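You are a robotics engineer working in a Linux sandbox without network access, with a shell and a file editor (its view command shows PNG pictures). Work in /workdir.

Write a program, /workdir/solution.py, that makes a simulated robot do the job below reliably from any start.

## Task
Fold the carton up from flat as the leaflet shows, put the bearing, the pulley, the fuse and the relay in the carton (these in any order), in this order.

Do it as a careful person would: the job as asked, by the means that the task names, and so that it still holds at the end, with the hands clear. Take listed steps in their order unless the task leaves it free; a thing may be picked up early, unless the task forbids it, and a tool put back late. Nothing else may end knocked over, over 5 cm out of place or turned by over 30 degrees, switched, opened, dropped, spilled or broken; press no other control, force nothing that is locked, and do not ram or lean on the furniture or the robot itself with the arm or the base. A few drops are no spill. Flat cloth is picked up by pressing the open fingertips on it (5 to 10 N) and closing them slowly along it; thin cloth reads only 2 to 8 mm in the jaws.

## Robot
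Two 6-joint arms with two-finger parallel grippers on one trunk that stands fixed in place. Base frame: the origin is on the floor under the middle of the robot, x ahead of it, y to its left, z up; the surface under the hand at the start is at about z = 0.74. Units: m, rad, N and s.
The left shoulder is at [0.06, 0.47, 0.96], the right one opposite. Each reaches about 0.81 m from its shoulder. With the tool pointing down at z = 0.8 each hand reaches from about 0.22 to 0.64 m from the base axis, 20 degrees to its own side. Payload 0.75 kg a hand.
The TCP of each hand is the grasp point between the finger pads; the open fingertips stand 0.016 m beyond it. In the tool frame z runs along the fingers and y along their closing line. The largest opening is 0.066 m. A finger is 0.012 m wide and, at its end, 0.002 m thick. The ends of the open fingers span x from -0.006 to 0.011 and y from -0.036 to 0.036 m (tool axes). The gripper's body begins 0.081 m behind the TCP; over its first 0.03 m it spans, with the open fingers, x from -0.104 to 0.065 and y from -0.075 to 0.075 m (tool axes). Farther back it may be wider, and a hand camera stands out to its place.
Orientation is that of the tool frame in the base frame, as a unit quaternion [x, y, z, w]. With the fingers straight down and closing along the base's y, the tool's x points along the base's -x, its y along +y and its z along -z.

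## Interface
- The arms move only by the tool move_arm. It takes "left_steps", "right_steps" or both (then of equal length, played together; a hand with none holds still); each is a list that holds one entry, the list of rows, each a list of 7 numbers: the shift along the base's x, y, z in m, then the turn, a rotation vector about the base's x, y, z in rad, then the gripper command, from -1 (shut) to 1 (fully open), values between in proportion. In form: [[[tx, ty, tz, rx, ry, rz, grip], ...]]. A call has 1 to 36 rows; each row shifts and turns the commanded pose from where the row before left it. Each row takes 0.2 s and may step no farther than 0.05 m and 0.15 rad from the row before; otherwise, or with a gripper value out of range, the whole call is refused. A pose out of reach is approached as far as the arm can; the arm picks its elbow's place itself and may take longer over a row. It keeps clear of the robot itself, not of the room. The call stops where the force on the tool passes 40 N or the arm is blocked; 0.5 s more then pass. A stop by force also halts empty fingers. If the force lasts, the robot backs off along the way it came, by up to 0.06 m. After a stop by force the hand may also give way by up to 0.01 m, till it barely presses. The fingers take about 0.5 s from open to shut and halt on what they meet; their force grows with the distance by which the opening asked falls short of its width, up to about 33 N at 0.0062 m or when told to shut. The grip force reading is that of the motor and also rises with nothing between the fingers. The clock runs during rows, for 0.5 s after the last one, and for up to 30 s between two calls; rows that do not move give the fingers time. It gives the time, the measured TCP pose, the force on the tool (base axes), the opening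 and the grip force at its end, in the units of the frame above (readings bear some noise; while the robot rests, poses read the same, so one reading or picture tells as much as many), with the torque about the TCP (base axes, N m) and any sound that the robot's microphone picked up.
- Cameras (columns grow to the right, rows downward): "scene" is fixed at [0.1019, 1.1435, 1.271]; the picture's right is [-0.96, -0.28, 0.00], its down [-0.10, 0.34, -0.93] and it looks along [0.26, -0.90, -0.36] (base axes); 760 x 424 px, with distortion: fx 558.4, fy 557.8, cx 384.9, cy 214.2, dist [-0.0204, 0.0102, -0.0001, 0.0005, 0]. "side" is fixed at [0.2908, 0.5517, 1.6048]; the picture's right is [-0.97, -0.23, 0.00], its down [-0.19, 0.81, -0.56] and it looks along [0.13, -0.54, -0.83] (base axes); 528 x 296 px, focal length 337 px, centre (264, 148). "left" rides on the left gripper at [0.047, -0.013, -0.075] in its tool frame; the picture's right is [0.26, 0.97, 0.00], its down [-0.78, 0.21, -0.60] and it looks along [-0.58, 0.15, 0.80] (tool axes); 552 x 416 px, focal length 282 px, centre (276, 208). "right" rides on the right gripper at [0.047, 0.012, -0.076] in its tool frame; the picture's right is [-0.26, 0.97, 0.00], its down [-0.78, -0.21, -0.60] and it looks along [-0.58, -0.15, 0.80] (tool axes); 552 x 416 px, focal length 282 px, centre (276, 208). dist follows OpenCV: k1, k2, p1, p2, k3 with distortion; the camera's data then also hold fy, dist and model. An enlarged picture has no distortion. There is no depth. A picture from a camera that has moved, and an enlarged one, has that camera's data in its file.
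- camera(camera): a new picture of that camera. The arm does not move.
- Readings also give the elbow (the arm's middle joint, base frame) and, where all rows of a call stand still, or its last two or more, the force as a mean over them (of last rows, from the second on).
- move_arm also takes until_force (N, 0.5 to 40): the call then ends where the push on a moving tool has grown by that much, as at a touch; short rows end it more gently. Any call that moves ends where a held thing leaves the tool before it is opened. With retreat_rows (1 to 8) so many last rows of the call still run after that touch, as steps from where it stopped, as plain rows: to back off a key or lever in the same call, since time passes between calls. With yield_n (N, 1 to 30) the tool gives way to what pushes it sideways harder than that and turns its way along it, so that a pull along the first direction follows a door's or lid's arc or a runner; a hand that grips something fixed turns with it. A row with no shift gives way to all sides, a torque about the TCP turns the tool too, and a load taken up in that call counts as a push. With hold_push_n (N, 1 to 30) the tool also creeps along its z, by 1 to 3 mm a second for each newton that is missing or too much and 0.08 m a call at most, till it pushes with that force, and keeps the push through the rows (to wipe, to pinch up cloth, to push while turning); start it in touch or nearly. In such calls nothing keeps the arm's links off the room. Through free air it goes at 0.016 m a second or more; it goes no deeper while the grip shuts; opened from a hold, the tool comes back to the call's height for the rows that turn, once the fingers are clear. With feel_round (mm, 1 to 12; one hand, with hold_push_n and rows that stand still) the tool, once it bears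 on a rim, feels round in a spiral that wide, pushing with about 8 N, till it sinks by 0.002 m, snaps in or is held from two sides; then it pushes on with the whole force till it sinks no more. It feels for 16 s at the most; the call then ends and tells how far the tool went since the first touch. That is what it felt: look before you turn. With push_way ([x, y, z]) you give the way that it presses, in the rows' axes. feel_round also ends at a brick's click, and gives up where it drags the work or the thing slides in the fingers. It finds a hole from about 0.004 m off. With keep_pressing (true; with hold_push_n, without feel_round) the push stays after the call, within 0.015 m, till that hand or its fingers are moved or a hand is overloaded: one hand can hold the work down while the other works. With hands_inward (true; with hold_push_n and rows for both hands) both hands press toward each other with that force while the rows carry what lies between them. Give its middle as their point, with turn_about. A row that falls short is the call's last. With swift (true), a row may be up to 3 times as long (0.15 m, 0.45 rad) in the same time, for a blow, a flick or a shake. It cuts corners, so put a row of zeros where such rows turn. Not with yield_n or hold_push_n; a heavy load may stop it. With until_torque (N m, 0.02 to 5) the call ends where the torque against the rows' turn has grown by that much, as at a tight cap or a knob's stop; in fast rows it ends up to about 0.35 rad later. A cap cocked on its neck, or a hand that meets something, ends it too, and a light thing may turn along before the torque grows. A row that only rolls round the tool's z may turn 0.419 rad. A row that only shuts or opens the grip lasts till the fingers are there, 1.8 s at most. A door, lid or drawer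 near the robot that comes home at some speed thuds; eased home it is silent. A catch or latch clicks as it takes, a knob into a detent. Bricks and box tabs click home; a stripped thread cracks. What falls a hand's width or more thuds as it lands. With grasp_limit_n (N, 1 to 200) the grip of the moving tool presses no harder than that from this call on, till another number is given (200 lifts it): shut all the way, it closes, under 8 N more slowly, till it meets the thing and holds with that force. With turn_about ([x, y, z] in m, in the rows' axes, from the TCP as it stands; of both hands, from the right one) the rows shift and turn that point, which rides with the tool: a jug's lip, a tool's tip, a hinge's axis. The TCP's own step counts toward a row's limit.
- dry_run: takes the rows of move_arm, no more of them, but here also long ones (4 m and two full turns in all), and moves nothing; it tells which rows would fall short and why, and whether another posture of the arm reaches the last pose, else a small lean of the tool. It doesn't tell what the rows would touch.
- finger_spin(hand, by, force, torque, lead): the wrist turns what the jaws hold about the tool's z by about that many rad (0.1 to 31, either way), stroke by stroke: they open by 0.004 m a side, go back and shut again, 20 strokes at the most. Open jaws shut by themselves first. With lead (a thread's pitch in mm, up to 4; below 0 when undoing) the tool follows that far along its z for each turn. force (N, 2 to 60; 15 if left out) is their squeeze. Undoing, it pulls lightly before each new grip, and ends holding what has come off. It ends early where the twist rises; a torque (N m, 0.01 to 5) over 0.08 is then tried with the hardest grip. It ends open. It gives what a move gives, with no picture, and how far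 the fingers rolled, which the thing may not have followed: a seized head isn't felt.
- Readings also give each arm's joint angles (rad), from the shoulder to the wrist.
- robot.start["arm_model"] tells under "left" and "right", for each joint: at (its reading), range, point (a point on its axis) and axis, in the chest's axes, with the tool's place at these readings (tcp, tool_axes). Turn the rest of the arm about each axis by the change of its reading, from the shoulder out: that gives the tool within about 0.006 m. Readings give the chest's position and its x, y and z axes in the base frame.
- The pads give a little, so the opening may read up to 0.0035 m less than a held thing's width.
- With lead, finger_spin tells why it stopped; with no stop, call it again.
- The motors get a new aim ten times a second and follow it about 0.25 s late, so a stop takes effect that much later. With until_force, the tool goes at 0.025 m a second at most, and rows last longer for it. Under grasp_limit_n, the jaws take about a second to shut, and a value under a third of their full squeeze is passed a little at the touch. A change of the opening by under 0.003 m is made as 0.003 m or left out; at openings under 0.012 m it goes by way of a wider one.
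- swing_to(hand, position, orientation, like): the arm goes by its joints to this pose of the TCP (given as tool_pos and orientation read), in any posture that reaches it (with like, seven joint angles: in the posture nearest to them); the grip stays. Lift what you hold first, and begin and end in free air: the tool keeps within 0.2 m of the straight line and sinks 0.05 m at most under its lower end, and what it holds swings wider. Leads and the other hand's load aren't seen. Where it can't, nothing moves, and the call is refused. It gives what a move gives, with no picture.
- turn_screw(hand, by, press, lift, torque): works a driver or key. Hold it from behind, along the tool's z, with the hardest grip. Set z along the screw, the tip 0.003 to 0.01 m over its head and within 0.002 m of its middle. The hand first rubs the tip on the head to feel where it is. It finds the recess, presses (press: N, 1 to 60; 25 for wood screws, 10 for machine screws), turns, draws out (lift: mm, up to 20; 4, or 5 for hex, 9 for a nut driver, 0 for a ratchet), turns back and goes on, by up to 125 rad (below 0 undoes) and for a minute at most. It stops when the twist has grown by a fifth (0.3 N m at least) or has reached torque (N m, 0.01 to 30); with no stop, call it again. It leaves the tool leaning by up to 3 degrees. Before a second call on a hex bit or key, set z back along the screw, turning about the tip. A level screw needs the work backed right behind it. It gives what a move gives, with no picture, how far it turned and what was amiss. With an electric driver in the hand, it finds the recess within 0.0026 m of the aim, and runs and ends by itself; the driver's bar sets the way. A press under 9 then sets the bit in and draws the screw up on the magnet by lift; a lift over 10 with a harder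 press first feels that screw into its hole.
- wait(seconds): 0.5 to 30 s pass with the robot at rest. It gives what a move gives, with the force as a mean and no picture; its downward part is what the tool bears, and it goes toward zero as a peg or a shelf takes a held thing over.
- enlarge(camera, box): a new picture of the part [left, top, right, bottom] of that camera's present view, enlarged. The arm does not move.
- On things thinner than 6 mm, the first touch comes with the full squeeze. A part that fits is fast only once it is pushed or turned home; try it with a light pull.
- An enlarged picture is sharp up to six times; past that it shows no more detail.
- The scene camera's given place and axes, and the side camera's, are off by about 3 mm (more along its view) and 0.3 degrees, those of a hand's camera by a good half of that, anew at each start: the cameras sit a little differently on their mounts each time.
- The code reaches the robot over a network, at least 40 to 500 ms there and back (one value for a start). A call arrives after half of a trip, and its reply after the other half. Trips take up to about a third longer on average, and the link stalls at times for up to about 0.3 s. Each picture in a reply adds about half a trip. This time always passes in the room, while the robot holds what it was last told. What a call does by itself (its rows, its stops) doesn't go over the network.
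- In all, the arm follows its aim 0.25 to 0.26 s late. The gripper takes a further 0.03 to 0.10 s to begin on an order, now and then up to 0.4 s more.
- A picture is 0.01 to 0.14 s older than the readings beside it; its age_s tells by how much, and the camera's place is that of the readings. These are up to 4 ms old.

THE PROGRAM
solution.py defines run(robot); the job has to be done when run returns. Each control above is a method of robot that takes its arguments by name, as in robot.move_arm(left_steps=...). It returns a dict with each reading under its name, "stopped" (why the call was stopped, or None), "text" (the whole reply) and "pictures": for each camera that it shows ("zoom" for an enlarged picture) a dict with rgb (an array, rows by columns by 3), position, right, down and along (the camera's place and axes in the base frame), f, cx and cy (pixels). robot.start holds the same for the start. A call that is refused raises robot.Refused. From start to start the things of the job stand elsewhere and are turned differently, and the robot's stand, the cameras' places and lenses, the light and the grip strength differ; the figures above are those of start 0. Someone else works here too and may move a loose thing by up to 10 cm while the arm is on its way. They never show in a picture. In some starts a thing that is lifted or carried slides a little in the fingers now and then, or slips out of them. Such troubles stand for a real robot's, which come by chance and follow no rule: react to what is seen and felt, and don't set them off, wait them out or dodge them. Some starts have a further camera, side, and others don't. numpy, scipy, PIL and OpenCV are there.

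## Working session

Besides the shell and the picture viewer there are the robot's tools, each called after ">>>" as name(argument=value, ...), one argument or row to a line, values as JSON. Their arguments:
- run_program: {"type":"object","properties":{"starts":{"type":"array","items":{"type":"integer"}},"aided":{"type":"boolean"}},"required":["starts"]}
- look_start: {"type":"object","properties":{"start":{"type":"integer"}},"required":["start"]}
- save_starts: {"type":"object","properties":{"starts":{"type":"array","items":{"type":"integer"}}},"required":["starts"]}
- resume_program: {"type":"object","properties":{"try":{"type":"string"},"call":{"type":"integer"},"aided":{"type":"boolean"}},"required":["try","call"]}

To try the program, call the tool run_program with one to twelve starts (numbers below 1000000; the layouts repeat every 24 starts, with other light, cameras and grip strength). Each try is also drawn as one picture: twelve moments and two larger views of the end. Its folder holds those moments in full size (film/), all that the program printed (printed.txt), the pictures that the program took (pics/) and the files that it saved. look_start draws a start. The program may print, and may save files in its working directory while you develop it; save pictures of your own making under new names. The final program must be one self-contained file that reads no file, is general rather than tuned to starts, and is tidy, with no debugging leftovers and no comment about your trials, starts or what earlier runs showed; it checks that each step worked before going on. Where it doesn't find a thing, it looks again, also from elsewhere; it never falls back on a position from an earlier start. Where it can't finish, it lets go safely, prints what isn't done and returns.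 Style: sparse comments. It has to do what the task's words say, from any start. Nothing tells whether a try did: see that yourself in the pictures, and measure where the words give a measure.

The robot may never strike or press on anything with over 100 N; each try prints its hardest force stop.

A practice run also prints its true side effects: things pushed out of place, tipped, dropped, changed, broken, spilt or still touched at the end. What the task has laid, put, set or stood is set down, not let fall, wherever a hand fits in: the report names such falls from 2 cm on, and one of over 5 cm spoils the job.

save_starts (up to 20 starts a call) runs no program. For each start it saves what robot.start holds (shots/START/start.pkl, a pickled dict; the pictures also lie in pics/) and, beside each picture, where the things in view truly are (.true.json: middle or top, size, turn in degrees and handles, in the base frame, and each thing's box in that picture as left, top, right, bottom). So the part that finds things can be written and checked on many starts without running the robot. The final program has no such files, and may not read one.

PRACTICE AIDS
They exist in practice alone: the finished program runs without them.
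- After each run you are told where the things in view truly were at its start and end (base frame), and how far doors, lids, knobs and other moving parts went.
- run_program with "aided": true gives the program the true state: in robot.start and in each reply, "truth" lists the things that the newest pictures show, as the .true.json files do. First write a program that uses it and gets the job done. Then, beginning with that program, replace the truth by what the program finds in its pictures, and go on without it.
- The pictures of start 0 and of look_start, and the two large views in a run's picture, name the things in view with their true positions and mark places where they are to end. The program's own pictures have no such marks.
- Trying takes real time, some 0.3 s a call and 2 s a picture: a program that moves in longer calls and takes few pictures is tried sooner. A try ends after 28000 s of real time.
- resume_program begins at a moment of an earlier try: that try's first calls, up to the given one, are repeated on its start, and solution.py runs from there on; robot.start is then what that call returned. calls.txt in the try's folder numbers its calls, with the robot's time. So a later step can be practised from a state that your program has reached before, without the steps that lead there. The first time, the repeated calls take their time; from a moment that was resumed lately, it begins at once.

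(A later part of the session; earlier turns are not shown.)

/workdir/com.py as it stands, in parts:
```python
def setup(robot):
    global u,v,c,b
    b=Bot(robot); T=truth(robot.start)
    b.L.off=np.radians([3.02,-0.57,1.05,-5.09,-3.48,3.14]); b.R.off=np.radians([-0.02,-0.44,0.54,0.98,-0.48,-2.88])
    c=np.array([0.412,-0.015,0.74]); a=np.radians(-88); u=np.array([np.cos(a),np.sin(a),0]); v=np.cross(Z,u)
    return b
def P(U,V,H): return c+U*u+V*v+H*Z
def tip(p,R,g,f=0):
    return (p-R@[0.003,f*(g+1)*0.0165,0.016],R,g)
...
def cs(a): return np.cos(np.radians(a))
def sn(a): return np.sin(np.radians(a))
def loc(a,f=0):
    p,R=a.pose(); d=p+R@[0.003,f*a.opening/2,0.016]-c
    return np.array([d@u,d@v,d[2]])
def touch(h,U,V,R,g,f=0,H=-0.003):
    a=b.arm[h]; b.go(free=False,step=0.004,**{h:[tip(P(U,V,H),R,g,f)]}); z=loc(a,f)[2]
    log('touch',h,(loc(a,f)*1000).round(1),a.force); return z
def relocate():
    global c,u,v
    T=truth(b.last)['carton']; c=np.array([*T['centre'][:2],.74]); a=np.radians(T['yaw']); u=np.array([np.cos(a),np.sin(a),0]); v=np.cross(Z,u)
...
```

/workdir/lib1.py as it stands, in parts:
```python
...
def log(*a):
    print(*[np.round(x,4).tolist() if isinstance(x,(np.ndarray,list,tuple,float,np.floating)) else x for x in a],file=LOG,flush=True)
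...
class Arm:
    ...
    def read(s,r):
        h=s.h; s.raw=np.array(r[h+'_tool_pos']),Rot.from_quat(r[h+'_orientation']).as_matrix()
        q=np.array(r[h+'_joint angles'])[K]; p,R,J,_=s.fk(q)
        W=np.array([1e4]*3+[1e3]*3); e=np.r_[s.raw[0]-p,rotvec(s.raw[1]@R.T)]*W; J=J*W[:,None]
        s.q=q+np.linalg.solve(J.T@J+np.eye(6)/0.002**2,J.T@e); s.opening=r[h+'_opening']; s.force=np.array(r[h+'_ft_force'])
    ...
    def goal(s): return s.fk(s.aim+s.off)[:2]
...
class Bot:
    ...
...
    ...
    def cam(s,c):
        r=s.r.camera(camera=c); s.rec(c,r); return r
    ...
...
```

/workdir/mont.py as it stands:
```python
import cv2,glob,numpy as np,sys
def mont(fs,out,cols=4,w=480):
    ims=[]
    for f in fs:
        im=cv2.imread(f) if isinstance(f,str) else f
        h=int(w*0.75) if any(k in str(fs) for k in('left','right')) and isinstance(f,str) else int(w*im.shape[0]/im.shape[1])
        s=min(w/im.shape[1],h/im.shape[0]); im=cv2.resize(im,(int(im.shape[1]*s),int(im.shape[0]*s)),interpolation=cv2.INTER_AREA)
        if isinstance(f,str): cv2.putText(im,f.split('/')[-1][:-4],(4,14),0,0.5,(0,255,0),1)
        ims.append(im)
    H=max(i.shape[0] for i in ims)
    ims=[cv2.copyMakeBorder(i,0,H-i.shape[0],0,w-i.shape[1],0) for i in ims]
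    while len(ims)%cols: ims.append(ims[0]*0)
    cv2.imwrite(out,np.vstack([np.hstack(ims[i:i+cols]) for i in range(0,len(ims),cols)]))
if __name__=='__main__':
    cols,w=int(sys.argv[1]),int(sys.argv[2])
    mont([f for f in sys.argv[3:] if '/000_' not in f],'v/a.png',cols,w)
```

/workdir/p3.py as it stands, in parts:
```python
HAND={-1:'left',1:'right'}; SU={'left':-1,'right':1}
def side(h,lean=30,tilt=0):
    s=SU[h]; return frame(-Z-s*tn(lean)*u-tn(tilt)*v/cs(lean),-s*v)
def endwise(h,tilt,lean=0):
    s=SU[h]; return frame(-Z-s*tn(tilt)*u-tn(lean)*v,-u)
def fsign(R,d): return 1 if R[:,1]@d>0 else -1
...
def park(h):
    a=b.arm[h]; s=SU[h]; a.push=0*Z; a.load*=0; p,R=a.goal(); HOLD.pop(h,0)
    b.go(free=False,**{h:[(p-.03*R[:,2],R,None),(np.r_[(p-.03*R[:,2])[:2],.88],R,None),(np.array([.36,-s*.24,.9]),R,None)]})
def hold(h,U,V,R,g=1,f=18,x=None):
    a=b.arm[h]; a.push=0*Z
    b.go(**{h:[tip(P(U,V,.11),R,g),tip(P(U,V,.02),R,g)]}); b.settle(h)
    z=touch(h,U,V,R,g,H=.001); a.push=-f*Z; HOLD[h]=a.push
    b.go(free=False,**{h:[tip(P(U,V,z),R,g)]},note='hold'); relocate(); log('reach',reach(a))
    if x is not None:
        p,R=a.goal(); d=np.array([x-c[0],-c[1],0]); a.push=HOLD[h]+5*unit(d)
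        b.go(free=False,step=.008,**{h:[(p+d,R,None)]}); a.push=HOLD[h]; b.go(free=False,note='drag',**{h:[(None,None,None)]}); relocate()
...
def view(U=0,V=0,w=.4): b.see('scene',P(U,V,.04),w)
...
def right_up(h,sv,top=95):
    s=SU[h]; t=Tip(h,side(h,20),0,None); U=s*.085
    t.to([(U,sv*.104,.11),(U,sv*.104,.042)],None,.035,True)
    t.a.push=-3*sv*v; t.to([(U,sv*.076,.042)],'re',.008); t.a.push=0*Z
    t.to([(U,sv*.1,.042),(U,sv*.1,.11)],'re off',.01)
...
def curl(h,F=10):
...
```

```bash
cd /workdir && cat lib1.py com.py p3.py
```

```text
import numpy as np, json, pickle, time, cv2
from scipy.spatial.transform import Rotation as Rot
LOG=open('log.txt','w')
def log(*a):
    print(*[np.round(x,4).tolist() if isinstance(x,(np.ndarray,list,tuple,float,np.floating)) else x for x in a],file=LOG,flush=True)
Z=np.array([0,0,1.])
def unit(v):
    v=np.asarray(v,float); return v/np.linalg.norm(v)
def frame(z,y):
    z=unit(z); y=unit(np.asarray(y,float)-np.dot(y,z)*z); return np.column_stack([np.cross(y,z),y,z])
def rot(w): return Rot.from_rotvec(w).as_matrix()
def rotvec(R): return Rot.from_matrix(R).as_rotvec()
K=[0,1,3,4,5,6]
BAND=np.array([.0027,.013,.006,.004,.004,.004]); SAG=np.array([0,2.0,1.6,2.5,6,0])/1000; KP=np.array([90,250,270,60,90,10.])
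CAP=np.array([.05,.012,.012,.02,.02,.02])
class Arm:
    def __init__(s,start,h):
        m=start['arm_model'][h]; s.h=h
        C=np.array(start['chest axes']).T; o=np.array(start['chest position'])
        s.at=np.array(m['at'])[K]; s.pt=np.array(m['point'])[K]@C.T+o; s.ax=np.array(m['axis'])[K]@C.T; s.ax/=np.linalg.norm(s.ax,axis=1)[:,None]
        s.tcp=C@m['tcp']+o; s.R=Rot.from_matrix(C@np.array(m['tool_axes']).T).as_matrix(); s.lim=np.array(m['range'])[K]
        s.off=np.zeros(6); s.read(start); s.cmd=s.fk(s.q-s.sag(s.q))[:2]; s.push=np.zeros(3); s.load=np.zeros(6); s.aim=s.q.copy(); s.sgn=np.zeros(6); s.bias=np.zeros(6); s.grip=float(np.clip(s.opening/0.033-1,-1,1))
    def read(s,r):
        h=s.h; s.raw=np.array(r[h+'_tool_pos']),Rot.from_quat(r[h+'_orientation']).as_matrix()
        q=np.array(r[h+'_joint angles'])[K]; p,R,J,_=s.fk(q)
        W=np.array([1e4]*3+[1e3]*3); e=np.r_[s.raw[0]-p,rotvec(s.raw[1]@R.T)]*W; J=J*W[:,None]
        s.q=q+np.linalg.solve(J.T@J+np.eye(6)/0.002**2,J.T@e); s.opening=r[h+'_opening']; s.force=np.array(r[h+'_ft_force'])
    def sag(s,q):
        p,R,J,P=s.fk(q); t=np.zeros(6)
        for m,c,n in((0.8,(P[1]+P[2])/2,2),(0.9,P[3],3),(0.9,p-0.11*R[:,2],6)):
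            t[:n]+=np.sum(J[3:].T[:n]*np.cross(c-P[:n],[0,0,-9.81*m]),1)
        return t*SAG
    def pose(s): return s.fk(s.q+s.off)[:2]
    def goal(s): return s.fk(s.aim+s.off)[:2]
    def fk(s,q):
        R=np.eye(3); t=np.zeros(3); A=[];P=[]
        E=Rot.from_rotvec(s.ax*(q-s.at)[:,None]).as_matrix()
        for i in range(6):
            A.append(R@s.ax[i]); P.append(R@s.pt[i]+t)
            t=t+R@(s.pt[i]-E[i]@s.pt[i]); R=R@E[i]
        p=R@s.tcp+t; A=np.array(A); P=np.array(P)
        return p,R@s.R,np.vstack([np.cross(A,p-P).T,A.T]),P
    def ik(s,p,R,q=None):
        q=(s.at if q is None else q).copy()
        for i in range(60):
            a,B,J,_=s.fk(q); e=np.r_[p-a,rotvec(R@B.T)]
            W=np.array([1,1,1,.2,.2,.2]); J=J*W[:,None]; e=e*W
            if np.linalg.norm(e)<1e-4: break
            d=np.linalg.solve(J.T@J+1e-4*np.eye(6),J.T@e); q=np.clip(q+d/max(1,abs(d).max()/0.3),s.lim[:,0],s.lim[:,1])
        return q,np.linalg.norm(e)
    def rows(s,way,step,turn):
        p,R=s.goal(); out=[]; ref=s.q.copy()
        for P,S,g in way:
            P=p if P is None else np.asarray(P,float); S=R if S is None else S
            s.grip=s.grip if g is None else g
            w=rotvec(S@R.T); n=max(1,int(np.ceil(max(np.linalg.norm(P-p)/step,np.linalg.norm(w)/turn)-1e-6)))
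            for t in np.arange(1,n+1)/n:
                q,e=s.ik(p+t*(P-p),rot(t*w)@R,s.aim+s.off); q=q-s.off
                if e>1e-3: raise RuntimeError(f'UNREACH {s.h} {P} {e} {q}')
                d=q-ref; mv=np.abs(d)>0.0015; s.sgn[mv]=np.sign(d[mv]); ref[mv]=q[mv]; s.aim=q
                a,B=s.fk(q+BAND*s.sgn+s.bias+s.load-s.sag(q)+s.fk(q)[2][:3].T@s.push/KP)[:2]
                dp=a-s.cmd[0]; dw=rotvec(B@s.cmd[1].T); m=int(np.ceil(max(np.linalg.norm(dp)/0.049,np.linalg.norm(dw)/0.148,1e-3)))
                out+=[[*map(float,dp/m),*map(float,dw/m),float(s.grip)]]*m; s.cmd=a,B
            p,R=P,S
        return out
class Bot:
    def __init__(s,robot):
        s.r=robot; s.last=robot.start; s.recs=[]; s.trace=[]; s.n=0
        s.arm={h:Arm(robot.start,h) for h in('left','right')}; s.L,s.R=s.arm['left'],s.arm['right']
    def go(s,step=0.035,turn=0.12,free=True,kw={},note='',adapt=0,who=None,**ways):
        q0={h:s.arm[h].q.copy() for h in ways}
        rows={h:s.arm[h].rows(w,step,turn) for h,w in ways.items()}
        n=max(map(len,rows.values()))
        for h in rows: rows[h]+=[[0.]*6+[s.arm[h].grip]]*(n-len(rows[h]))
        for i in range(0,n,36):
            s.n+=1; s.last=s.r.move_arm(**{h+'_steps':[rows[h][i:i+36]] for h in rows},**kw)
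            if s.last['stopped']:
                log('STOP',s.last['stopped'][:90]); break
        for a in s.arm.values():
            a.read(s.last); qc=a.ik(*a.cmd,a.q)[0]; J=a.fk(a.q)[2]
            s.trace.append((a.h,s.last['t'],qc,a.q,J.T@np.r_[a.force,s.last[a.h+'_wrist_torque']],a.sag(a.q),a.push.copy()))
        if s.last['stopped']:
            for h in rows: a=s.arm[h]; a.cmd=a.raw; a.aim=a.q.copy()
        for h in rows:
            a=s.arm[h]; p,R=a.pose(); P,S=a.goal()
            if adapt and h==who: a.load=np.clip(a.load+adapt*(a.aim-a.q),-CAP,CAP)
            if free:
                mv=np.abs(a.q-q0[h])>0.002; a.bias+=np.clip(a.aim-a.q,-.012,.012)*np.where(mv,0.5,0.7)
            if note: log(note,h[0],'err',((p-P)*1000).round(1),'F',a.force.round().astype(int))
        extra=[l for l in s.last['text'].split('\n') if not l.startswith(('t:','left','right','chest','stop'))]
        if extra: log('  TXT',' | '.join(extra))
        if 'truth' in s.last and note: log('     ',angles(s.last))
        return s.last
    def settle(s,*hs,tol=0.0015):
        for k in range(3):
            bad=[h for h in hs if np.linalg.norm(s.arm[h].pose()[0]-s.arm[h].goal()[0])>tol]
            if not bad: break
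            s.go(**{h:[(None,None,None)] for h in bad})
    def cam(s,c):
        r=s.r.camera(camera=c); s.rec(c,r); return r
    def zoom(s,c,box):
        r=s.r.enlarge(camera=c,box=[int(b) for b in box]); s.rec(c,r); return r
    def see(s,c,p,size=0.3):
        C=s.r.start['pictures'][c] if c in s.r.start['pictures'] else s.cam(c)['pictures'][c]
        s.r.start['pictures'][c]=C
        d=p-C['position']; z=d@C['along']; x=C['cx']+C['f']*(d@C['right'])/z; y=C['cy']+C['f']*(d@C['down'])/z; w=C['f']*size/z/2
        H,W=C['rgb'].shape[:2]
        return s.zoom(c,[max(0,x-w),max(0,y-w*.56),min(W,x+w),min(H,y+w*.56)])
    def rec(s,c,r):
        s.n+=1
        s.recs.append((c,{k:v for k,v in r.items()},{h:(a.q,a.pose()) for h,a in s.arm.items()}))
    def save(s): pickle.dump(s.trace,open('trace.pkl','wb')); pickle.dump(s.recs,open('recs.pkl','wb'))
KNOWN={}
def truth(r):
    KNOWN.update({t['name']:t for t in r.get('truth',[])}); return KNOWN
def angles(r):
    T=truth(r)
    return ' '.join(f"{''.join(w[0] for w in n.split()[1:])}={t['now']:.0f}" for n,t in sorted(T.items()) if "now" in t and abs(t["now"])>2.5)+(f" c={[round(x*1000) for x in T['carton']['centre']]} {T['carton']['yaw']:.0f} {T['carton']['tilt']}" if 'carton' in T else '')
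def setup(robot):
    global u,v,c,b
    b=Bot(robot); T=truth(robot.start)
    b.L.off=np.radians([3.02,-0.57,1.05,-5.09,-3.48,3.14]); b.R.off=np.radians([-0.02,-0.44,0.54,0.98,-0.48,-2.88])
    c=np.array([0.412,-0.015,0.74]); a=np.radians(-88); u=np.array([np.cos(a),np.sin(a),0]); v=np.cross(Z,u)
    return b
def P(U,V,H): return c+U*u+V*v+H*Z
def tip(p,R,g,f=0):
    return (p-R@[0.003,f*(g+1)*0.0165,0.016],R,g)
def tn(a): return np.tan(np.radians(a))
def cs(a): return np.cos(np.radians(a))
def sn(a): return np.sin(np.radians(a))
def loc(a,f=0):
    p,R=a.pose(); d=p+R@[0.003,f*a.opening/2,0.016]-c
    return np.array([d@u,d@v,d[2]])
def touch(h,U,V,R,g,f=0,H=-0.003):
    a=b.arm[h]; b.go(free=False,step=0.004,**{h:[tip(P(U,V,H),R,g,f)]}); z=loc(a,f)[2]
    log('touch',h,(loc(a,f)*1000).round(1),a.force); return z
def relocate():
    global c,u,v
    T=truth(b.last)['carton']; c=np.array([*T['centre'][:2],.74]); a=np.radians(T['yaw']); u=np.array([np.cos(a),np.sin(a),0]); v=np.cross(Z,u)
def ang(n):
    return truth(b.last)['carton '+n]['now']
HAND={-1:'left',1:'right'}; SU={'left':-1,'right':1}
def side(h,lean=30,tilt=0):
    s=SU[h]; return frame(-Z-s*tn(lean)*u-tn(tilt)*v/cs(lean),-s*v)
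def endwise(h,tilt,lean=0):
    s=SU[h]; return frame(-Z-s*tn(tilt)*u-tn(lean)*v,-u)
def fsign(R,d): return 1 if R[:,1]@d>0 else -1
def reach(a): return round(float(np.linalg.norm(a.fk(a.aim+a.off)[3][4]-a.pt[1])),3)
HOLD={}
def park(h):
    a=b.arm[h]; s=SU[h]; a.push=0*Z; a.load*=0; p,R=a.goal(); HOLD.pop(h,0)
    b.go(free=False,**{h:[(p-.03*R[:,2],R,None),(np.r_[(p-.03*R[:,2])[:2],.88],R,None),(np.array([.36,-s*.24,.9]),R,None)]})
def hold(h,U,V,R,g=1,f=18,x=None):
    a=b.arm[h]; a.push=0*Z
    b.go(**{h:[tip(P(U,V,.11),R,g),tip(P(U,V,.02),R,g)]}); b.settle(h)
    z=touch(h,U,V,R,g,H=.001); a.push=-f*Z; HOLD[h]=a.push
    b.go(free=False,**{h:[tip(P(U,V,z),R,g)]},note='hold'); relocate(); log('reach',reach(a))
    if x is not None:
        p,R=a.goal(); d=np.array([x-c[0],-c[1],0]); a.push=HOLD[h]+5*unit(d)
        b.go(free=False,step=.008,**{h:[(p+d,R,None)]}); a.push=HOLD[h]; b.go(free=False,note='drag',**{h:[(None,None,None)]}); relocate()
class Tip:
    def __init__(s,h,R,w,out):
        s.h=h; s.a=b.arm[h]; s.R=R; s.w=w; s.f=fsign(R,out) if out is not None else 0; s.z=.003
    def to(s,pts,n=None,step=.02,free=False,adapt=0):
        way=[]
        for U,V,H,*w in pts:
            s.w=w[0] if w else s.w; way.append(tip(P(U,V,H+s.z),s.R,s.w/.033-1,s.f))
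        ways={s.h:way}
        for h,f in HOLD.items():
            if h!=s.h and not free: b.arm[h].push=f-.6*s.a.push*[1,1,0]; ways[h]=[(None,None,None)]
        b.go(adapt=adapt,who=s.h,free=free,step=step,**ways)
        if n is not None: log(n,'aim',np.round(np.array(pts[-1][:3])*1000).astype(int),'at',((loc(s.a,s.f)-[0,0,s.z])*1000).round().astype(int),s.a.force.round().astype(int),[int(np.linalg.norm(b.arm[h].force)) for h in HOLD],angles(b.last))
    def plant(s,U,V):
        s.to([(U,V,.11),(U,V,.015)],step=.035,free=True); b.settle(s.h); s.z=touch(s.h,U,V,s.R,s.w/.033-1,s.f,H=-.001)
def view(U=0,V=0,w=.4): b.see('scene',P(U,V,.04),w)
def handle(h,sv,F=11):
    s=SU[h]; o=HAND[-s]; V0=sv*.1; a=b.arm[h]
    hold(o,-s*.1,V0,side(o,20),-1)
    t=Tip(h,endwise(h,14),.066,s*u); t.plant(s*.1905,V0)
    def arc(d,r): return (s*(.1147+r*cs(d)),V0,r*sn(d))
    a.push=-s*F*u-2*Z; t.to([(s*.1865,V0,0)]*2,'push')
    for ds in ((3,6,10,14),(18,22,26),(30,34,38)):
        a.push=F*(-s*cs(ds[1])*u-sn(ds[1])*Z); t.to([arc(d,.0715) for d in ds],'ear' if ds[0]>20 else None,.004)
    a.push=0*Z
    t.to([arc(36,.085),(s*.205,V0,.035)])
    t.R=endwise(h,42); V0=sv*.105
    t.to([(s*.205,V0,.02),(s*.2,V0,.005),(s*.166,V0,.007)],'under')
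    b.go(free=False,**{h:[(None,None,-1)]*3}); log(a.opening)
    park(o)
    p0,R0=a.goal(); c0=P(0,sv*.077,.003); top=45 if sv<0 else 60
    def at(d): E=rot(sv*np.radians(d)*u); return (c0+E@(p0-c0),E@R0,None)
    b.go(free=False,note='roll',**{h:[at(d) for d in range(5,top+1,5)]})
    b.go(free=False,**{h:[at(d) for d in np.linspace(top,.6*(top-14),4)]})
    b.go(free=False,**{h:[(None,None,.5)]*3})
    p,R=a.goal(); b.go(**{h:[(p-.06*R[:,2]+.02*Z,None,None)]}); relocate(); flatten(h,sv); park(h); relocate()
def flatten(h,sv):
    s=SU[h]; t=Tip(h,side(h,15),0,None); w=ang('front wall' if sv<0 else 'back wall')
    def pt(d,k=.014): return (s*(.1147+.056*cs(d)),sv*(.077+k*cs(w)-.056*sn(d)*sn(w)),k*sn(w)+.056*sn(d)*cs(w))
    p=pt(35); t.to([(p[0],p[1],.1),p],None,.035,True); t.to([pt(20),pt(10),pt(0),pt(-3)],'flat',.008); t.to([pt(30),(p[0],p[1],.1)],'rel')
def overfold(h,sv,U0):
    s=SU[h]; o=HAND[-s]; a=b.arm[h]
    b.go(**{h:[tip(P(s*.16,sv*.11,.12),side(h,32,sv*8),1)]})
    hold(o,U0-s*.01,-sv*.035,side(o,28),-1,16)
    t=Tip(h,side(h,32,sv*8),.066,sv*v); t.z=.006
    t.to([(U0,sv*.144,.1),(U0,sv*.144,.004)],'down',.035,True); log('reach',reach(a))
    w0=ang('front wall' if sv<0 else 'back wall'); d0=max(.057*sn(w0)-.004,.008)
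    def pt(w):
        if w<=80:
            d=np.interp(w,[w0,80],[d0,.011]); return (U0,sv*(.077+.057*cs(w)+.0015*sn(w)-d*.2),.057*sn(w)-d,np.interp(w,[w0,70],[.066,.045]))
        r=np.interp(w,[80,125,160],[.046,.046,.048]); return (U0,sv*(.077+r*cs(w)+.002*sn(w)),.0015+r*sn(w)-.002*cs(w),.045)
    t.to([pt(w0)])
    for w in (30,45,60,80,100,115,130,142,152,160,166):
        a.push=-sv*v*(7 if w<=80 else 8*sn(w))+Z*(4*cs(w) if w<135 else -10 if w<150 else -16)
        t.to([pt(max(w0,w-7)),pt(w)],'push%d'%w,.006,adapt=.5*(w>50))
    a.push=0*Z; a.load*=0
    t.to([(U0,sv*.045,.03),(U0,sv*.07,.045),(U0,sv*.1,.045),(U0,sv*.1,.1)],'off')
    park(h); park(o); relocate()
def ear(h,sv):
    s=SU[h]; w=ang('front wall' if sv<0 else 'back wall')
    t=Tip(h,side(h,15),0,None)
    def pt(p,d=.052,k=.032,off=.012):
        al=d*cs(p)+off*sn(p); n=d*sn(p)-off*cs(p)
        return (s*(.1147+al),sv*(.077+k*cs(w)-n*sn(w)),k*sn(w)+n*cs(w))
    e=int(ang(h+(' front ear' if sv<0 else ' back ear'))); p=pt(e-20); t.to([(p[0],p[1],.11),p],None,.035,True)
    t.to([pt(a) for a in range(e-5,100,20)]+[pt(a) for a in range(110,171,10)],'ear150',.015)
    t.to([pt(a) for a in range(130,79,-20)]+[pt(70)]); p=pt(70); t.to([(p[0],p[1],.12)],'off')
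def ears(h):
    s=SU[h]; o=HAND[-s]
    hold(o,-s*.06,0,side(o,20),0,14)
    ear(h,-1); ear(h,1); park(h); park(o); relocate()
def right_up(h,sv,top=95):
    s=SU[h]; t=Tip(h,side(h,20),0,None); U=s*.085
    t.to([(U,sv*.104,.11),(U,sv*.104,.042)],None,.035,True)
    t.a.push=-3*sv*v; t.to([(U,sv*.076,.042)],'re',.008); t.a.push=0*Z
    t.to([(U,sv*.1,.042),(U,sv*.1,.11)],'re off',.01)
def pol(r,d): return r*np.array([cs(d),sn(d)])
def curl(h,F=10):
    s=SU[h]; o=HAND[-s]; a=b.arm[h]
    t=Tip(h,endwise(h,14),.066,s*u); t.plant(s*.242,0)
    def at(p): return (s*(.118+p[0]),0,p[1])
    def edge(A,C): return at(pol(.061,A)+pol(.059,A+C))
    a.push=-s*F*u-2*Z; t.to([(s*.238,0,0)]*2,'push')
    for L in ([(d/3,d) for d in (2,5,8,12,16)],[(6,d) for d in (20,24,28)],[(6,d) for d in (33,38,44)],[(6,d) for d in (50,56)]):
        d=L[1][1]+3; a.push=F*(-s*cs(d)*u-sn(d)*Z); t.to([edge(*x) for x in L],'flap',.005)
    a.push=0*Z
    t.to([at(pol(.125,30)),at(pol(.145,15))],'off')
def end(h):
    s=SU[h]; o=HAND[-s]; a=b.arm[h]; z=.002
    def at(p): return (s*(.118+p[0]),0,p[1])
    def pose(A,C,w,tilt):
        B=A+C; T=pol(.061,A)
        p=T+pol(.059,B)+[.004,-.016] if B<104 else T+pol(.043,B)+pol(.003,B-90)
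        R=endwise(h,tilt); U,V,H=at(p)
        return tip(P(U,V,H+z),R,w/.033-1,fsign(R,-s*u))
    p,R,g=pose(2,18,.015,12)
    b.go(free=False,note='under',**{h:[(p+s*.02*u+.01*Z,R,g),(p+s*.005*u,R,g)]})
    def run_(L,n,f): a.push=f; b.go(free=False,step=.012,note=n,**{h:[pose(*x) for x in L]})
    run_([(12,25,.015,12),(25,28,.015,12),(35,30,.015,12)],'up',-s*2*u)
    run_([(A,30,.015+(A-35)/55*.02,15) for A in (46,57,68,79,90)],'raise',-s*2*u); view(s*.12,0,.25)
    run_([(90,45,.045,18),(90,60,.052,18)],'curl',-s*2*u-Z)
    run_([(90,75,.058,18),(90,85,.058,18)],'flat',-s*u-2*Z); view(s*.12,0,.25)
    run_([(90,100,.054,16),(90,115,.048,12)],'over',-3*Z); view(s*.12,0,.25)
    run_([(90,130,.042,9),(90,145,.033,6),(90,160,.023,3)],'down',-2*Z); view(s*.12,0,.25)
    run_([(90,172,.014,0),(90,180,.010,0)],'home',0*Z)
    b.go(free=False,note='squeeze',**{h:[(None,None,-1)]*3}); log(a.opening)
    b.go(free=False,note='open',**{h:[(None,None,.2)]*3})
    p,R=a.goal(); b.go(free=False,**{h:[(p+.08*Z,R,None)]}); park(h); park(o); relocate(); view(s*.1)
def run(robot):
    b=setup(robot); b.cam('side')
    try:
        handle('right',1); handle('right',-1)
        hold('left',-.03,0,side('left',25),1,10,.39); park('left')
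        overfold('left',1,-.08)
        hold('left',-.03,-.02,side('left',25),0,10,.425); park('left')
        overfold('right',-1,-.04)
        hold('left',-.03,0,side('left',25),0,10,.40); park('left')
        ears('left'); ears('right'); view()
        log('CALL',b.n); hold('left',-.04,0,side('left',20),0,18)
        curl('right'); park('right'); right_up('right',1); right_up('right',-1); b.go(right=[tip(P(.27,0,.11),endwise('right',12),0)]); end('right')
        hold('right',.04,0,side('right',20),0,18); curl('left'); end('left')
    finally: b.save()
```

View /workdir/v/a.png

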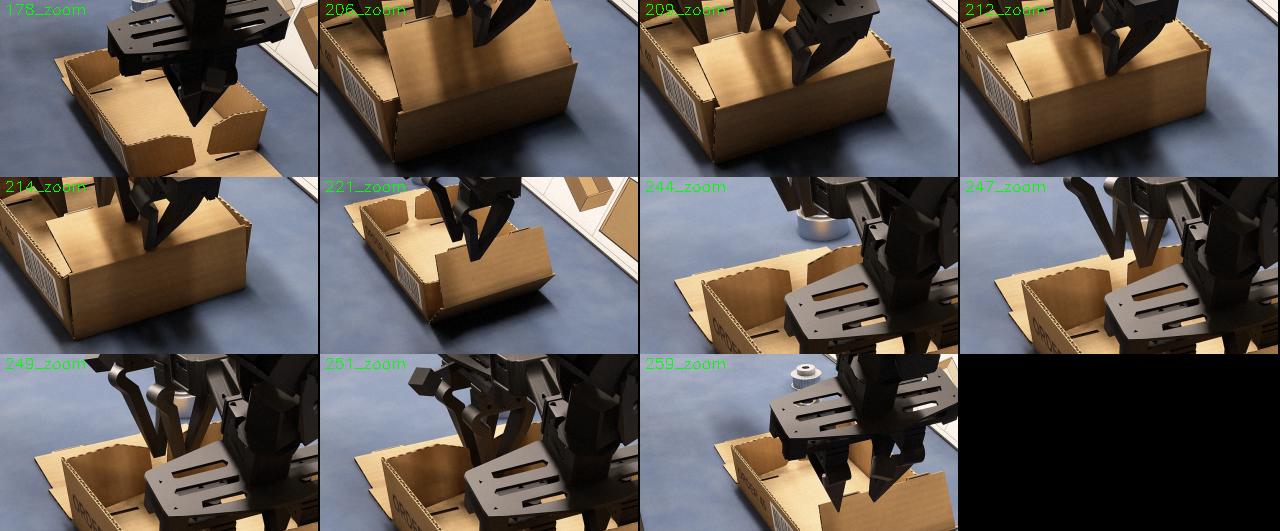

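```bash
cd /workdir && sed -n '/CALL/,$p' runs/035_start4/log.txt | cut -c1-220 | head -90; ls runs/035_start4; tail -5 runs/035_start4/calls.txt; sed -n '140,150p' runs/035_start4/calls.txt | cut -c1-200
```

```text
CALL 146
touch left [-37.4, 1.6, 8.0] [-6.6, 7.4, 10.2]
hold l err [0.4, -0.3, -0.1] F [7, -10, 10]
      bw=76 fw=81 lbe=84 lfe=83 rbe=83 rfe=82 c=[399, 2, 741] -84 0
reach 0.485
touch right [241.3, -0.6, 1.0] [-2.3, -1.8, 10.1]
push aim [238, 0, 0] at [238, 0, 0] [-11, -15, 9] [9] bw=76 fw=81 lbe=84 lfe=83 rbe=83 rfe=82 c=[398, 3, 741] -84 0
flap aim [234, 0, 27] at [233, 0, 26] [0, -8, -5] [15] bw=76 fw=81 lbe=84 lfe=83 rbe=83 rfe=82 riw=8 row=5 rwt=9 c=[398, 3, 741] -84 0
flap aim [228, 0, 39] at [230, 0, 36] [2, -6, -5] [18] bw=76 fw=81 lbe=84 lfe=83 rbe=83 rfe=82 riw=11 row=7 rwt=12 c=[398, 3, 741] -84 0
flap aim [217, 0, 52] at [221, 0, 46] [1, -6, -4] [14] bw=76 fw=81 lbe=84 lfe=83 rbe=83 rfe=82 riw=15 row=6 rwt=24 c=[398, 3, 741] -84 0
flap aim [206, 0, 58] at [209, -2, 52] [1, -4, -3] [14] bw=76 fw=81 lbe=84 lfe=83 rbe=83 rfe=82 riw=14 row=7 rwt=36 c=[398, 3, 741] -84 0
off aim [258, 0, 38] at [257, 1, 37] [1, 0, 4] [12] bw=76 fw=81 lbe=84 lfe=83 rbe=83 rfe=82 rwt=13 c=[398, 3, 741] -84 0
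re aim [85, 76, 42] at [87, 79, 42] [15, 10, -4] [13] bw=92 fw=81 lbe=84 lfe=83 rbe=83 rfe=82 rwt=13 c=[396, 2, 741] -86 0
re off aim [85, 100, 110] at [86, 99, 105] [2, 2, -5] [13] bw=84 fw=81 lbe=84 lfe=83 rbe=83 rfe=82 rwt=13 c=[396, 2, 741] -86 0
re aim [85, -76, 42] at [85, -79, 43] [-13, -12, 10] [11] bw=84 fw=92 lbe=84 lfe=83 rbe=83 rfe=82 rwt=13 c=[402, 6, 741] -83 0
re off aim [85, -100, 110] at [85, -100, 109] [0, 1, -5] [13] bw=84 fw=86 lbe=84 lfe=83 rbe=83 rfe=82 rwt=13 c=[403, 6, 741] -83 0
under r err [-0.9, 0.8, 0.2] F [-6, -3, 3]
      bw=84 fw=86 lbe=84 lfe=83 rbe=83 rfe=82 rwt=13 c=[403, 6, 741] -83 0
up r err [-1.2, -0.4, -1.2] F [-2, -2, -6]
      bw=84 fw=86 lbe=84 lfe=83 rbe=83 rfe=82 riw=14 row=17 rwt=38 c=[403, 6, 741] -83 0
raise r err [-3.2, 2.7, 1.8] F [-8, -8, 1]
      bw=83 fw=84 lbe=84 lfe=83 rbe=87 rfe=87 riw=12 row=73 rwt=46 c=[403, 6, 741] -83 0
curl r err [-3.0, 6.6, 2.9] F [-4, -4, 4]
      bw=83 fw=84 lbe=84 lfe=83 rbe=88 rfe=88 riw=14 row=79 rwt=57 c=[403, 6, 741] -83 0
flat r err [-2.7, 5.0, 8.4] F [-3, -3, 19]
      bw=83 fw=84 lbe=84 lfe=83 rbe=88 rfe=88 riw=10 row=78 rwt=74 c=[403, 6, 741] -83 0
over r err [-3.3, 11.6, 24.1] F [-15, -13, 30]
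      bw=83 fw=84 lbe=84 lfe=83 rbe=94 rfe=92 riw=6 row=91 rwt=70 c=[403, 6, 741] -83 0
STOP stopped in row 2 (right hand): the force on the tool passed its limit at 40 N (the reading
down r err [0.0, 0.0, 0.0] F [4, 4, 5]
      bw=83 fw=84 lbe=84 lfe=83 rbe=113 rfe=119 riw=5 row=93 rwt=70 c=[403, 6, 741] -83 0
home r err [-0.2, 24.3, 37.9] F [0, 6, 18]
      bw=87 fw=87 lbe=83 lfe=82 rbe=93 rfe=92 riw=11 row=90 rwt=99 c=[405, 10, 741] -82 0
squeeze r err [1.7, 21.4, 35.9] F [-10, -6, 26]
      bw=87 fw=87 lbe=83 lfe=82 rbe=91 rfe=90 riw=17 row=90 rwt=100 c=[406, 10, 741] -82 0
0.0
open r err [-1.3, 29.3, 37.3] F [-2, 7, 25]
      bw=87 fw=87 lbe=83 lfe=82 rbe=90 rfe=90 riw=20 row=90 rwt=101 c=[406, -1, 742] -83 0
touch right [37.8, -0.6, 4.7] [0.4, 1.6, 3.0]
hold r err [-1.8, 0.4, -0.7] F [6, 7, 9]
      bw=84 fw=86 lbe=83 lfe=82 rbe=83 rfe=84 riw=7 row=49 rwt=56 c=[407, -10, 741] -83 0
reach 0.504
touch left [-244.3, 4.6, 3.4] [3.0, -1.5, 4.0]
push aim [-238, 0, 0] at [-237, -3, 1] [0, 5, -7] [14] bw=84 fw=86 lbe=83 lfe=82 rbe=83 rfe=84 riw=7 row=49 rwt=56 c=[406, -11, 741] -83 0
flap aim [-234, 0, 27] at [-221, -2, 33] [0, -1, -6] [9] bw=84 fw=86 lbe=83 lfe=82 rbe=83 rfe=84 riw=7 row=48 rwt=56 c=[408, -12, 741] -83 0
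flap aim [-228, 0, 39] at [-218, -3, 41] [0, -1, -7] [10] bw=84 fw=86 lbe=83 lfe=82 rbe=83 rfe=84 riw=7 row=48 rwt=56 c=[408, -12, 741] -83 0
flap aim [-217, 0, 52] at [-210, -3, 51] [0, 0, -7] [11] bw=84 fw=86 lbe=83 lfe=82 rbe=83 rfe=84 riw=7 row=48 rwt=56 c=[408, -12, 741] -83 0
flap aim [-206, 0, 58] at [-204, -3, 55] [-6, 4, 0] [13] bw=84 fw=86 lbe=83 lfe=82 rbe=83 rfe=84 riw=7 row=48 rwt=56 c=[408, -12, 741] -83 0
off aim [-258, 0, 38] at [-259, 5, 42] [2, -1, 4] [11] bw=84 fw=86 lbe=83 lfe=82 rbe=83 rfe=84 riw=7 row=48 rwt=56 c=[408, -12, 741] -83 0
under l err [3.5, 1.0, 3.8] F [-5, 3, 3]
      bw=84 fw=86 lbe=83 lfe=82 rbe=83 rfe=84 riw=7 row=48 rwt=56 c=[408, -12, 741] -83 0
up l err [3.9, -2.3, 2.5] F [1, -1, -6]
      bw=84 fw=86 lbe=83 lfe=82 rbe=83 rfe=84 riw=7 row=48 rwt=56 c=[408, -12, 741] -83 0
raise l err [4.7, -2.5, 1.6] F [-7, 5, 0]
      bw=84 fw=86 lbe=83 lfe=82 rbe=83 rfe=84 riw=7 row=48 rwt=56 c=[408, -12, 741] -83 0
curl l err [5.1, -2.6, 1.6] F [-5, 4, 2]
      bw=84 fw=86 lbe=83 lfe=82 rbe=83 rfe=84 riw=7 row=48 rwt=56 c=[408, -12, 741] -83 0
flat l err [5.0, 0.5, -0.3] F [-5, 4, 2]
      bw=84 fw=86 lbe=83 lfe=82 rbe=83 rfe=84 riw=7 row=48 rwt=56 c=[407, -12, 741] -83 0
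over l err [4.0, 2.8, -3.0] F [-7, 6, 2]
      bw=84 fw=86 lbe=83 lfe=82 rbe=83 rfe=84 riw=7 row=48 rwt=56 c=[407, -12, 741] -83 0
down l err [3.8, 3.2, -1.2] F [-7, 8, 2]
      bw=84 fw=86 lbe=84 lfe=82 rbe=83 rfe=84 riw=7 row=48 rwt=56 c=[407, -12, 741] -83 0
home l err [6.3, 0.7, 2.0] F [5, -6, -3]
      bw=84 fw=86 lbe=84 lfe=82 rbe=83 rfe=84 riw=7 row=48 rwt=56 c=[407, -12, 741] -83 0
squeeze l err [5.9, -0.5, 1.9] F [10, -9, 0]
      bw=84 fw=86 lbe=83 lfe=82 rbe=83 rfe=84 riw=7 row=48 rwt=56 c=[407, -12, 741] -83 0
0.0023
open l err [4.8, 0.1, 1.3] F [8, -6, -4]
      bw=84 fw=86 lbe=83 lfe=82 rbe=83 rfe=84 riw=7 row=48 rwt=56 c=[407, -12, 741] -83 0
calls.txt
film
film.png
log.txt
pics
printed.txt
recs.pkl
solution.py
trace.pkl
216 374.7 s move_arm
217 376.0 s move_arm
218 377.9 s move_arm
219 380.9 s move_arm
220 381.1 s enlarge
140 250.3 s move_arm
141 255.2 s move_arm
142 256.9 s move_arm
143 258.6 s move_arm
144 260.5 s move_arm
145 263.2 s move_arm
146 263.4 s enlarge
147 266.2 s move_arm
148 267.1 s move_arm
149 268.0 s move_arm
150 269.8 s move_arm
```

View /workdir/start0/pics/000_side.png

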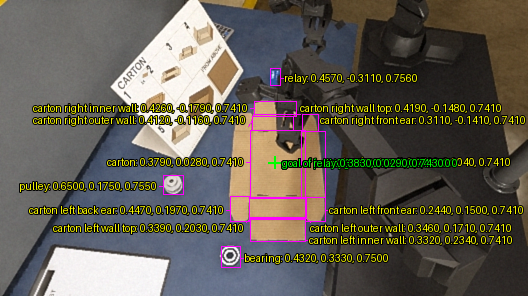

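```bash
cd /workdir && ls runs/035_start4/pics | head -30; cat lg.sh; python3 mont.py 2 700 runs/035_start4/pics/206_zoom.png runs/035_start4/pics/209_zoom.png; cat runs/035_start4/printed.txt | head; python3 -c "
import pickle
s=pickle.load(open('shots/4/start.pkl','rb')); print(s.keys()); print(s['arm_model']['left'])"
```

```text
000_left.json
000_left.png
000_right.json
000_right.png
000_scene.json
000_scene.png
000_side.json
000_side.png
001_side.json
001_side.png
178_zoom.json
178_zoom.png
206_zoom.json
206_zoom.png
209_zoom.json
209_zoom.png
212_zoom.json
212_zoom.png
214_zoom.json
214_zoom.png
221_zoom.json
221_zoom.png
244_zoom.json
244_zoom.png
247_zoom.json
247_zoom.png
249_zoom.json
249_zoom.png
251_zoom.json
251_zoom.png
#!/bin/bash
d=$(ls -d runs/*|tail -1); python3 - "$d/log.txt" <<'P'
import sys,re
t=open(sys.argv[1]).read(); t=re.sub(r'\n {5,}',' || ',t).replace(', ',' '); print(t)
P
ls $d/pics/*zoom.png >/dev/null 2>&1 && python3 mont.py ${1:-2} ${2:-640} $d/pics/*zoom.png
dict_keys(['stopped', 'text', 't', 'left_tool_pos', 'left_orientation', 'left_ft_force', 'left_wrist_torque', 'left_opening', 'left_gripper_force', 'left_joint angles', 'left_elbow', 'right_tool_pos', 'right_orientation', 'right_ft_force', 'right_wrist_torque', 'right_opening', 'right_gripper_force', 'right_joint angles', 'right_elbow', 'chest position', 'chest axes', 'pictures', 'arm_model'])
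{'at': [0.91071, 0.30543, 0.0, 1.27985, 0.00035, 1.57132, 0.9046], 'range': [[-3.05433, 3.05433], [-1.81514, 1.22173], [0.0, 0.0], [0.03491, 3.10669], [-3.05433, 3.05433], [-1.8326, 2.19911], [-3.05433, 3.05433]], 'point': [[0.06, 0.47, -0.0481], [0.06, 0.47, 0.0], [0.06, 0.47, 0.0], [0.1501, 0.3539, 0.2682], [0.2728, 0.1959, 0.2653], [0.3341, 0.1169, 0.2639], [0.3331, 0.1181, 0.1591]], 'axis': [[0.0, 0.0, -1.0], [0.7899, 0.6132, 0.0], [0.0, 0.0, 0.0], [0.7899, 0.6132, 0.0], [-0.6131, 0.7899, 0.0145], [0.7899, 0.6132, -0.0004], [0.0095, -0.0116, 0.9999]], 'slides': [False, False, False, False, False, False, False], 'tcp': [0.3323, 0.1192, 0.0641], 'tool_axes': [[-0.9999, 0.0052, 0.0088], [0.0053, 0.9999, 0.0115], [-0.0087, 0.0116, -0.9999]]}
```

View /workdir/v/a.png

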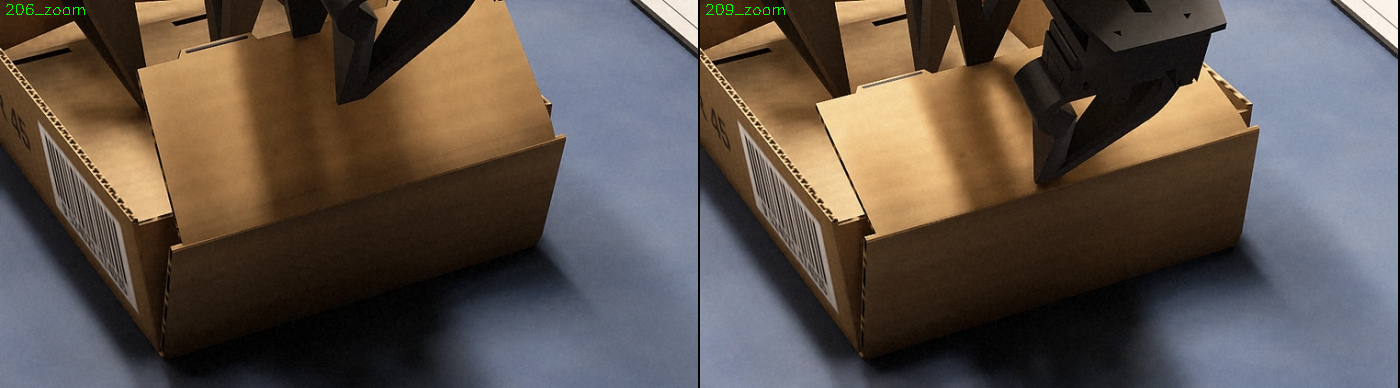

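```bash
cd /workdir && python3 - <<'P'
import pickle
s=pickle.load(open('shots/4/start.pkl','rb'))
open('am4.py','w').write('AM4='+repr(s['arm_model'])+'\n')
t=open('p3.py').read()
t=t[:t.index('def end(h):')]
t=t.replace("s.z=touch(s.h,U,V,s.R,s.w/.033-1,s.f,H=-.001)","s.z=touch2(s.h,U,V,s.R,s.w/.033-1,s.f)")
t+='''
def touch2(h,U,V,R,g,f):
    a=b.arm[h]; zs=[]
    for H in (-.001,-.004,-.007,-.010):
        b.go(free=False,step=0.004,**{h:[tip(P(U,V,H),R,g,f)]}); zs.append(loc(a,f)[2]); log('touch',h,(loc(a,f)*1000).round(1),a.force)
        if len(zs)>1 and zs[-2]-zs[-1]<.001: break
    return zs[-1]
def end(h):
    s=SU[h]; o=HAND[-s]; a=b.arm[h]; z=.002
    def pose(x,H,w,tilt):
        R=endwise(h,tilt)
        return tip(P(s*(.118+x/1000),0,H/1000+z),R,w/33-1,fsign(R,-s*u))
    def pair(i,o):
        d=np.subtract(o,i); return (*i,np.hypot(*d),np.degrees(np.arctan2(-d[1],d[0])))
    def roll(f,Ho,d=43): return pair((-7.3-d*cs(f)-1.5*sn(f),57-d*sn(f)+1.5*cs(f)),(0,Ho))
    def run_(L,n,f): a.push=f; b.go(free=False,step=.012,note=n,**{h:[pose(*x) for x in L]})
    run_([(140,16,15,12),(125,6,15,12),(112,6,15,12)],'under',0*Z)
    run_([(105,30,15,15),(90,60,30,25),(70,80,55,35)],'up',-s*2*u)
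    run_([(40,86,66,40),(10,86,66,40),(-20,86,66,40)],'raise',-s*2*u); view(s*.12,0,.25)
    run_([(-40,84,66,40),pair((-47,76),(0,36))],'wall',-s*3*u); view(s*.12,0,.25)
    run_([roll(-12,36),roll(0,36)],'flat',-s*2*u-3*Z)
    run_([roll(15,32),roll(30,28)],'30',-s*u-5*Z); view(s*.12,0,.25)
    run_([roll(45,23),roll(60,18)],'60',-3*Z)
    run_([roll(75,15),roll(85,14)],'85',-Z); view(s*.12,0,.25)
    b.go(free=False,note='squeeze',**{h:[(None,None,-1)]*3}); log(a.opening)
    b.go(free=False,note='open',**{h:[(None,None,.2)]*3})
    p,R=a.goal(); b.go(free=False,**{h:[(p+.08*Z,R,None)]}); park(h); park(o); relocate(); view(s*.1)
def run(robot):
    print(robot.start.keys()); robot.start.setdefault('arm_model',AM4)
    b=setup(robot); b.cam('side'); relocate()
    try:
        hold('left',-.04,0,side('left',20),0,18)
        curl('right'); park('right'); right_up('right',1); right_up('right',-1); relocate(); b.go(right=[tip(P(.27,0,.11),endwise('right',12),-.5)]); log('CALL',b.n); end('right')
        hold('right',.04,0,side('right',20),0,18); curl('left'); relocate(); end('left')
    finally: b.save()
'''
open('p4.py','w').write(t)
P
cat lib1.py com.py am4.py p4.py > solution.py
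```

```text
(no output)
```

>>> resume_program(
  try="035_start4",
  call=146,
  aided=true,
)

```text
start 4: the program ran to its end; ended at 384 s after 75 calls; force stops 0; side effects: none; picture: runs/036_start4/film.png
truly, at the start (base frame, m): carton middle [0.412, -0.015, 0.741], turned -88.0 degrees; bearing middle [0.458, 0.274, 0.75], turned 107.0 degrees; carton inside top [0.416, -0.014, 0.743], turned -88.0 degrees; pulley middle [0.488, 0.381, 0.755], turned 166.0 degrees; fuse middle [0.283, -0.354, 0.754], turned 149.0 degrees; relay middle [0.627, -0.362, 0.756], turned 27.0 degrees; carton left front ear middle [0.302, 0.131, 0.741], turned to 0.0 degrees (shut 90.0, open 0.0); carton left outer wall middle [0.407, 0.133, 0.741], turned to 0.0 degrees (shut 90.0, open 0.0); carton left wall top middle [0.405, 0.165, 0.741], turned to 0.0 degrees (shut 90.0, open 0.0); carton left inner wall middle [0.404, 0.197, 0.741], turned to 0.0 degrees (shut 90.0, open 0.0); carton right front ear middle [0.314, -0.168, 0.741], turned to 0.0 degrees (shut 90.0, open 0.0); carton front wall middle [0.307, -0.019, 0.741], turned to 0.0 degrees (shut 90.0, open 0.0); carton right outer wall middle [0.418, -0.162, 0.741], turned to 0.0 degrees (shut 90.0, open 0.0); carton right wall top middle [0.42, -0.194, 0.741], turned to 0.0 degrees (shut 90.0, open 0.0); carton right inner wall middle [0.421, -0.226, 0.741], turned to 0.0 degrees (shut 90.0, open 0.0); carton left back ear middle [0.511, 0.139, 0.741], turned to 0.0 degrees (shut 90.0, open 0.0)
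truly, at the end (base frame, m): carton middle [0.4, 0.003, 0.741], turned -83.0 degrees; bearing middle [0.458, 0.274, 0.75], turned 107.0 degrees; carton inside top [0.404, 0.004, 0.743], turned -83.0 degrees; pulley middle [0.488, 0.381, 0.755], turned 166.0 degrees; fuse middle [0.283, -0.354, 0.754], turned 149.0 degrees; relay middle [0.627, -0.362, 0.756], turned 27.0 degrees; carton left inner wall middle [0.384, 0.135, 0.811], turned to 34.1 degrees (shut 90.0, open 0.0); carton left wall top middle [0.381, 0.157, 0.789], turned to 55.4 degrees (shut 90.0, open 0.0); carton right inner wall middle [0.417, -0.13, 0.811], turned to 31.0 degrees (shut 90.0, open 0.0); carton right wall top middle [0.419, -0.151, 0.789], turned to 56.4 degrees (shut 90.0, open 0.0); carton left outer wall middle [0.383, 0.139, 0.764], turned to 49.9 degrees (shut 90.0, open 0.0); carton right front ear middle [0.371, -0.12, 0.772], turned to 84.0 degrees (shut 90.0, open 0.0); carton left front ear middle [0.342, 0.115, 0.772], turned to 84.2 degrees (shut 90.0, open 0.0); carton right outer wall middle [0.417, -0.133, 0.763], turned to 48.7 degrees (shut 90.0, open 0.0); carton left back ear middle [0.43, 0.127, 0.773], turned to 83.9 degrees (shut 90.0, open 0.0); carton right back ear middle [0.459, -0.109, 0.773], turned to 83.4 degrees (shut 90.0, open 0.0)
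truly, parts that move: carton left front ear turns from 90 (shut) to 0 (open) degrees: 0 at the start, -77.3 to 162.1 on the way, 84.2 at the end; carton left outer wall turns from 90 (shut) to 0 (open) degrees: 0 at the start, 0 to 90.6 on the way, 49.9 at the end; carton left wall top turns from 90 (shut) to 0 (open) degrees: 0 at the start, 0 to 98.9 on the way, 55.4 at the end; carton left inner wall turns from 90 (shut) to 0 (open) degrees: 0 at the start, -0.8 to 66.3 on the way, 34.1 at the end; carton right front ear turns from 90 (shut) to 0 (open) degrees: 0 at the start, -77.3 to 161.7 on the way, 84 at the end; carton front wall turns from 90 (shut) to 0 (open) degrees: 0 at the start, 0 to 161.1 on the way, 86.1 at the end; carton right outer wall turns from 90 (shut) to 0 (open) degrees: 0 at the start, -2.9 to 90.8 on the way, 48.7 at the end; carton right wall top turns from 90 (shut) to 0 (open) degrees: 0 at the start, 0 to 98.8 on the way, 56.4 at the end
dict_keys(['stopped', 'text', 't', 'left_tool_pos', 'left_orientation', 'left_ft_force', 'left_wrist_torque', 'left_opening', 'left_gripper_force', 'left_joint angles', 'left_elbow', 'right_tool_pos', 'right_orientation', 'right_ft_force', 'right_wrist_torque', 'right_opening', 'right_gripper_force', 'right_joint angles', 'right_elbow', 'chest position', 'chest axes', '3.89 times; it has an f, cx and cy of its own', 'truth', 'pictures', 'arm_model'])
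```

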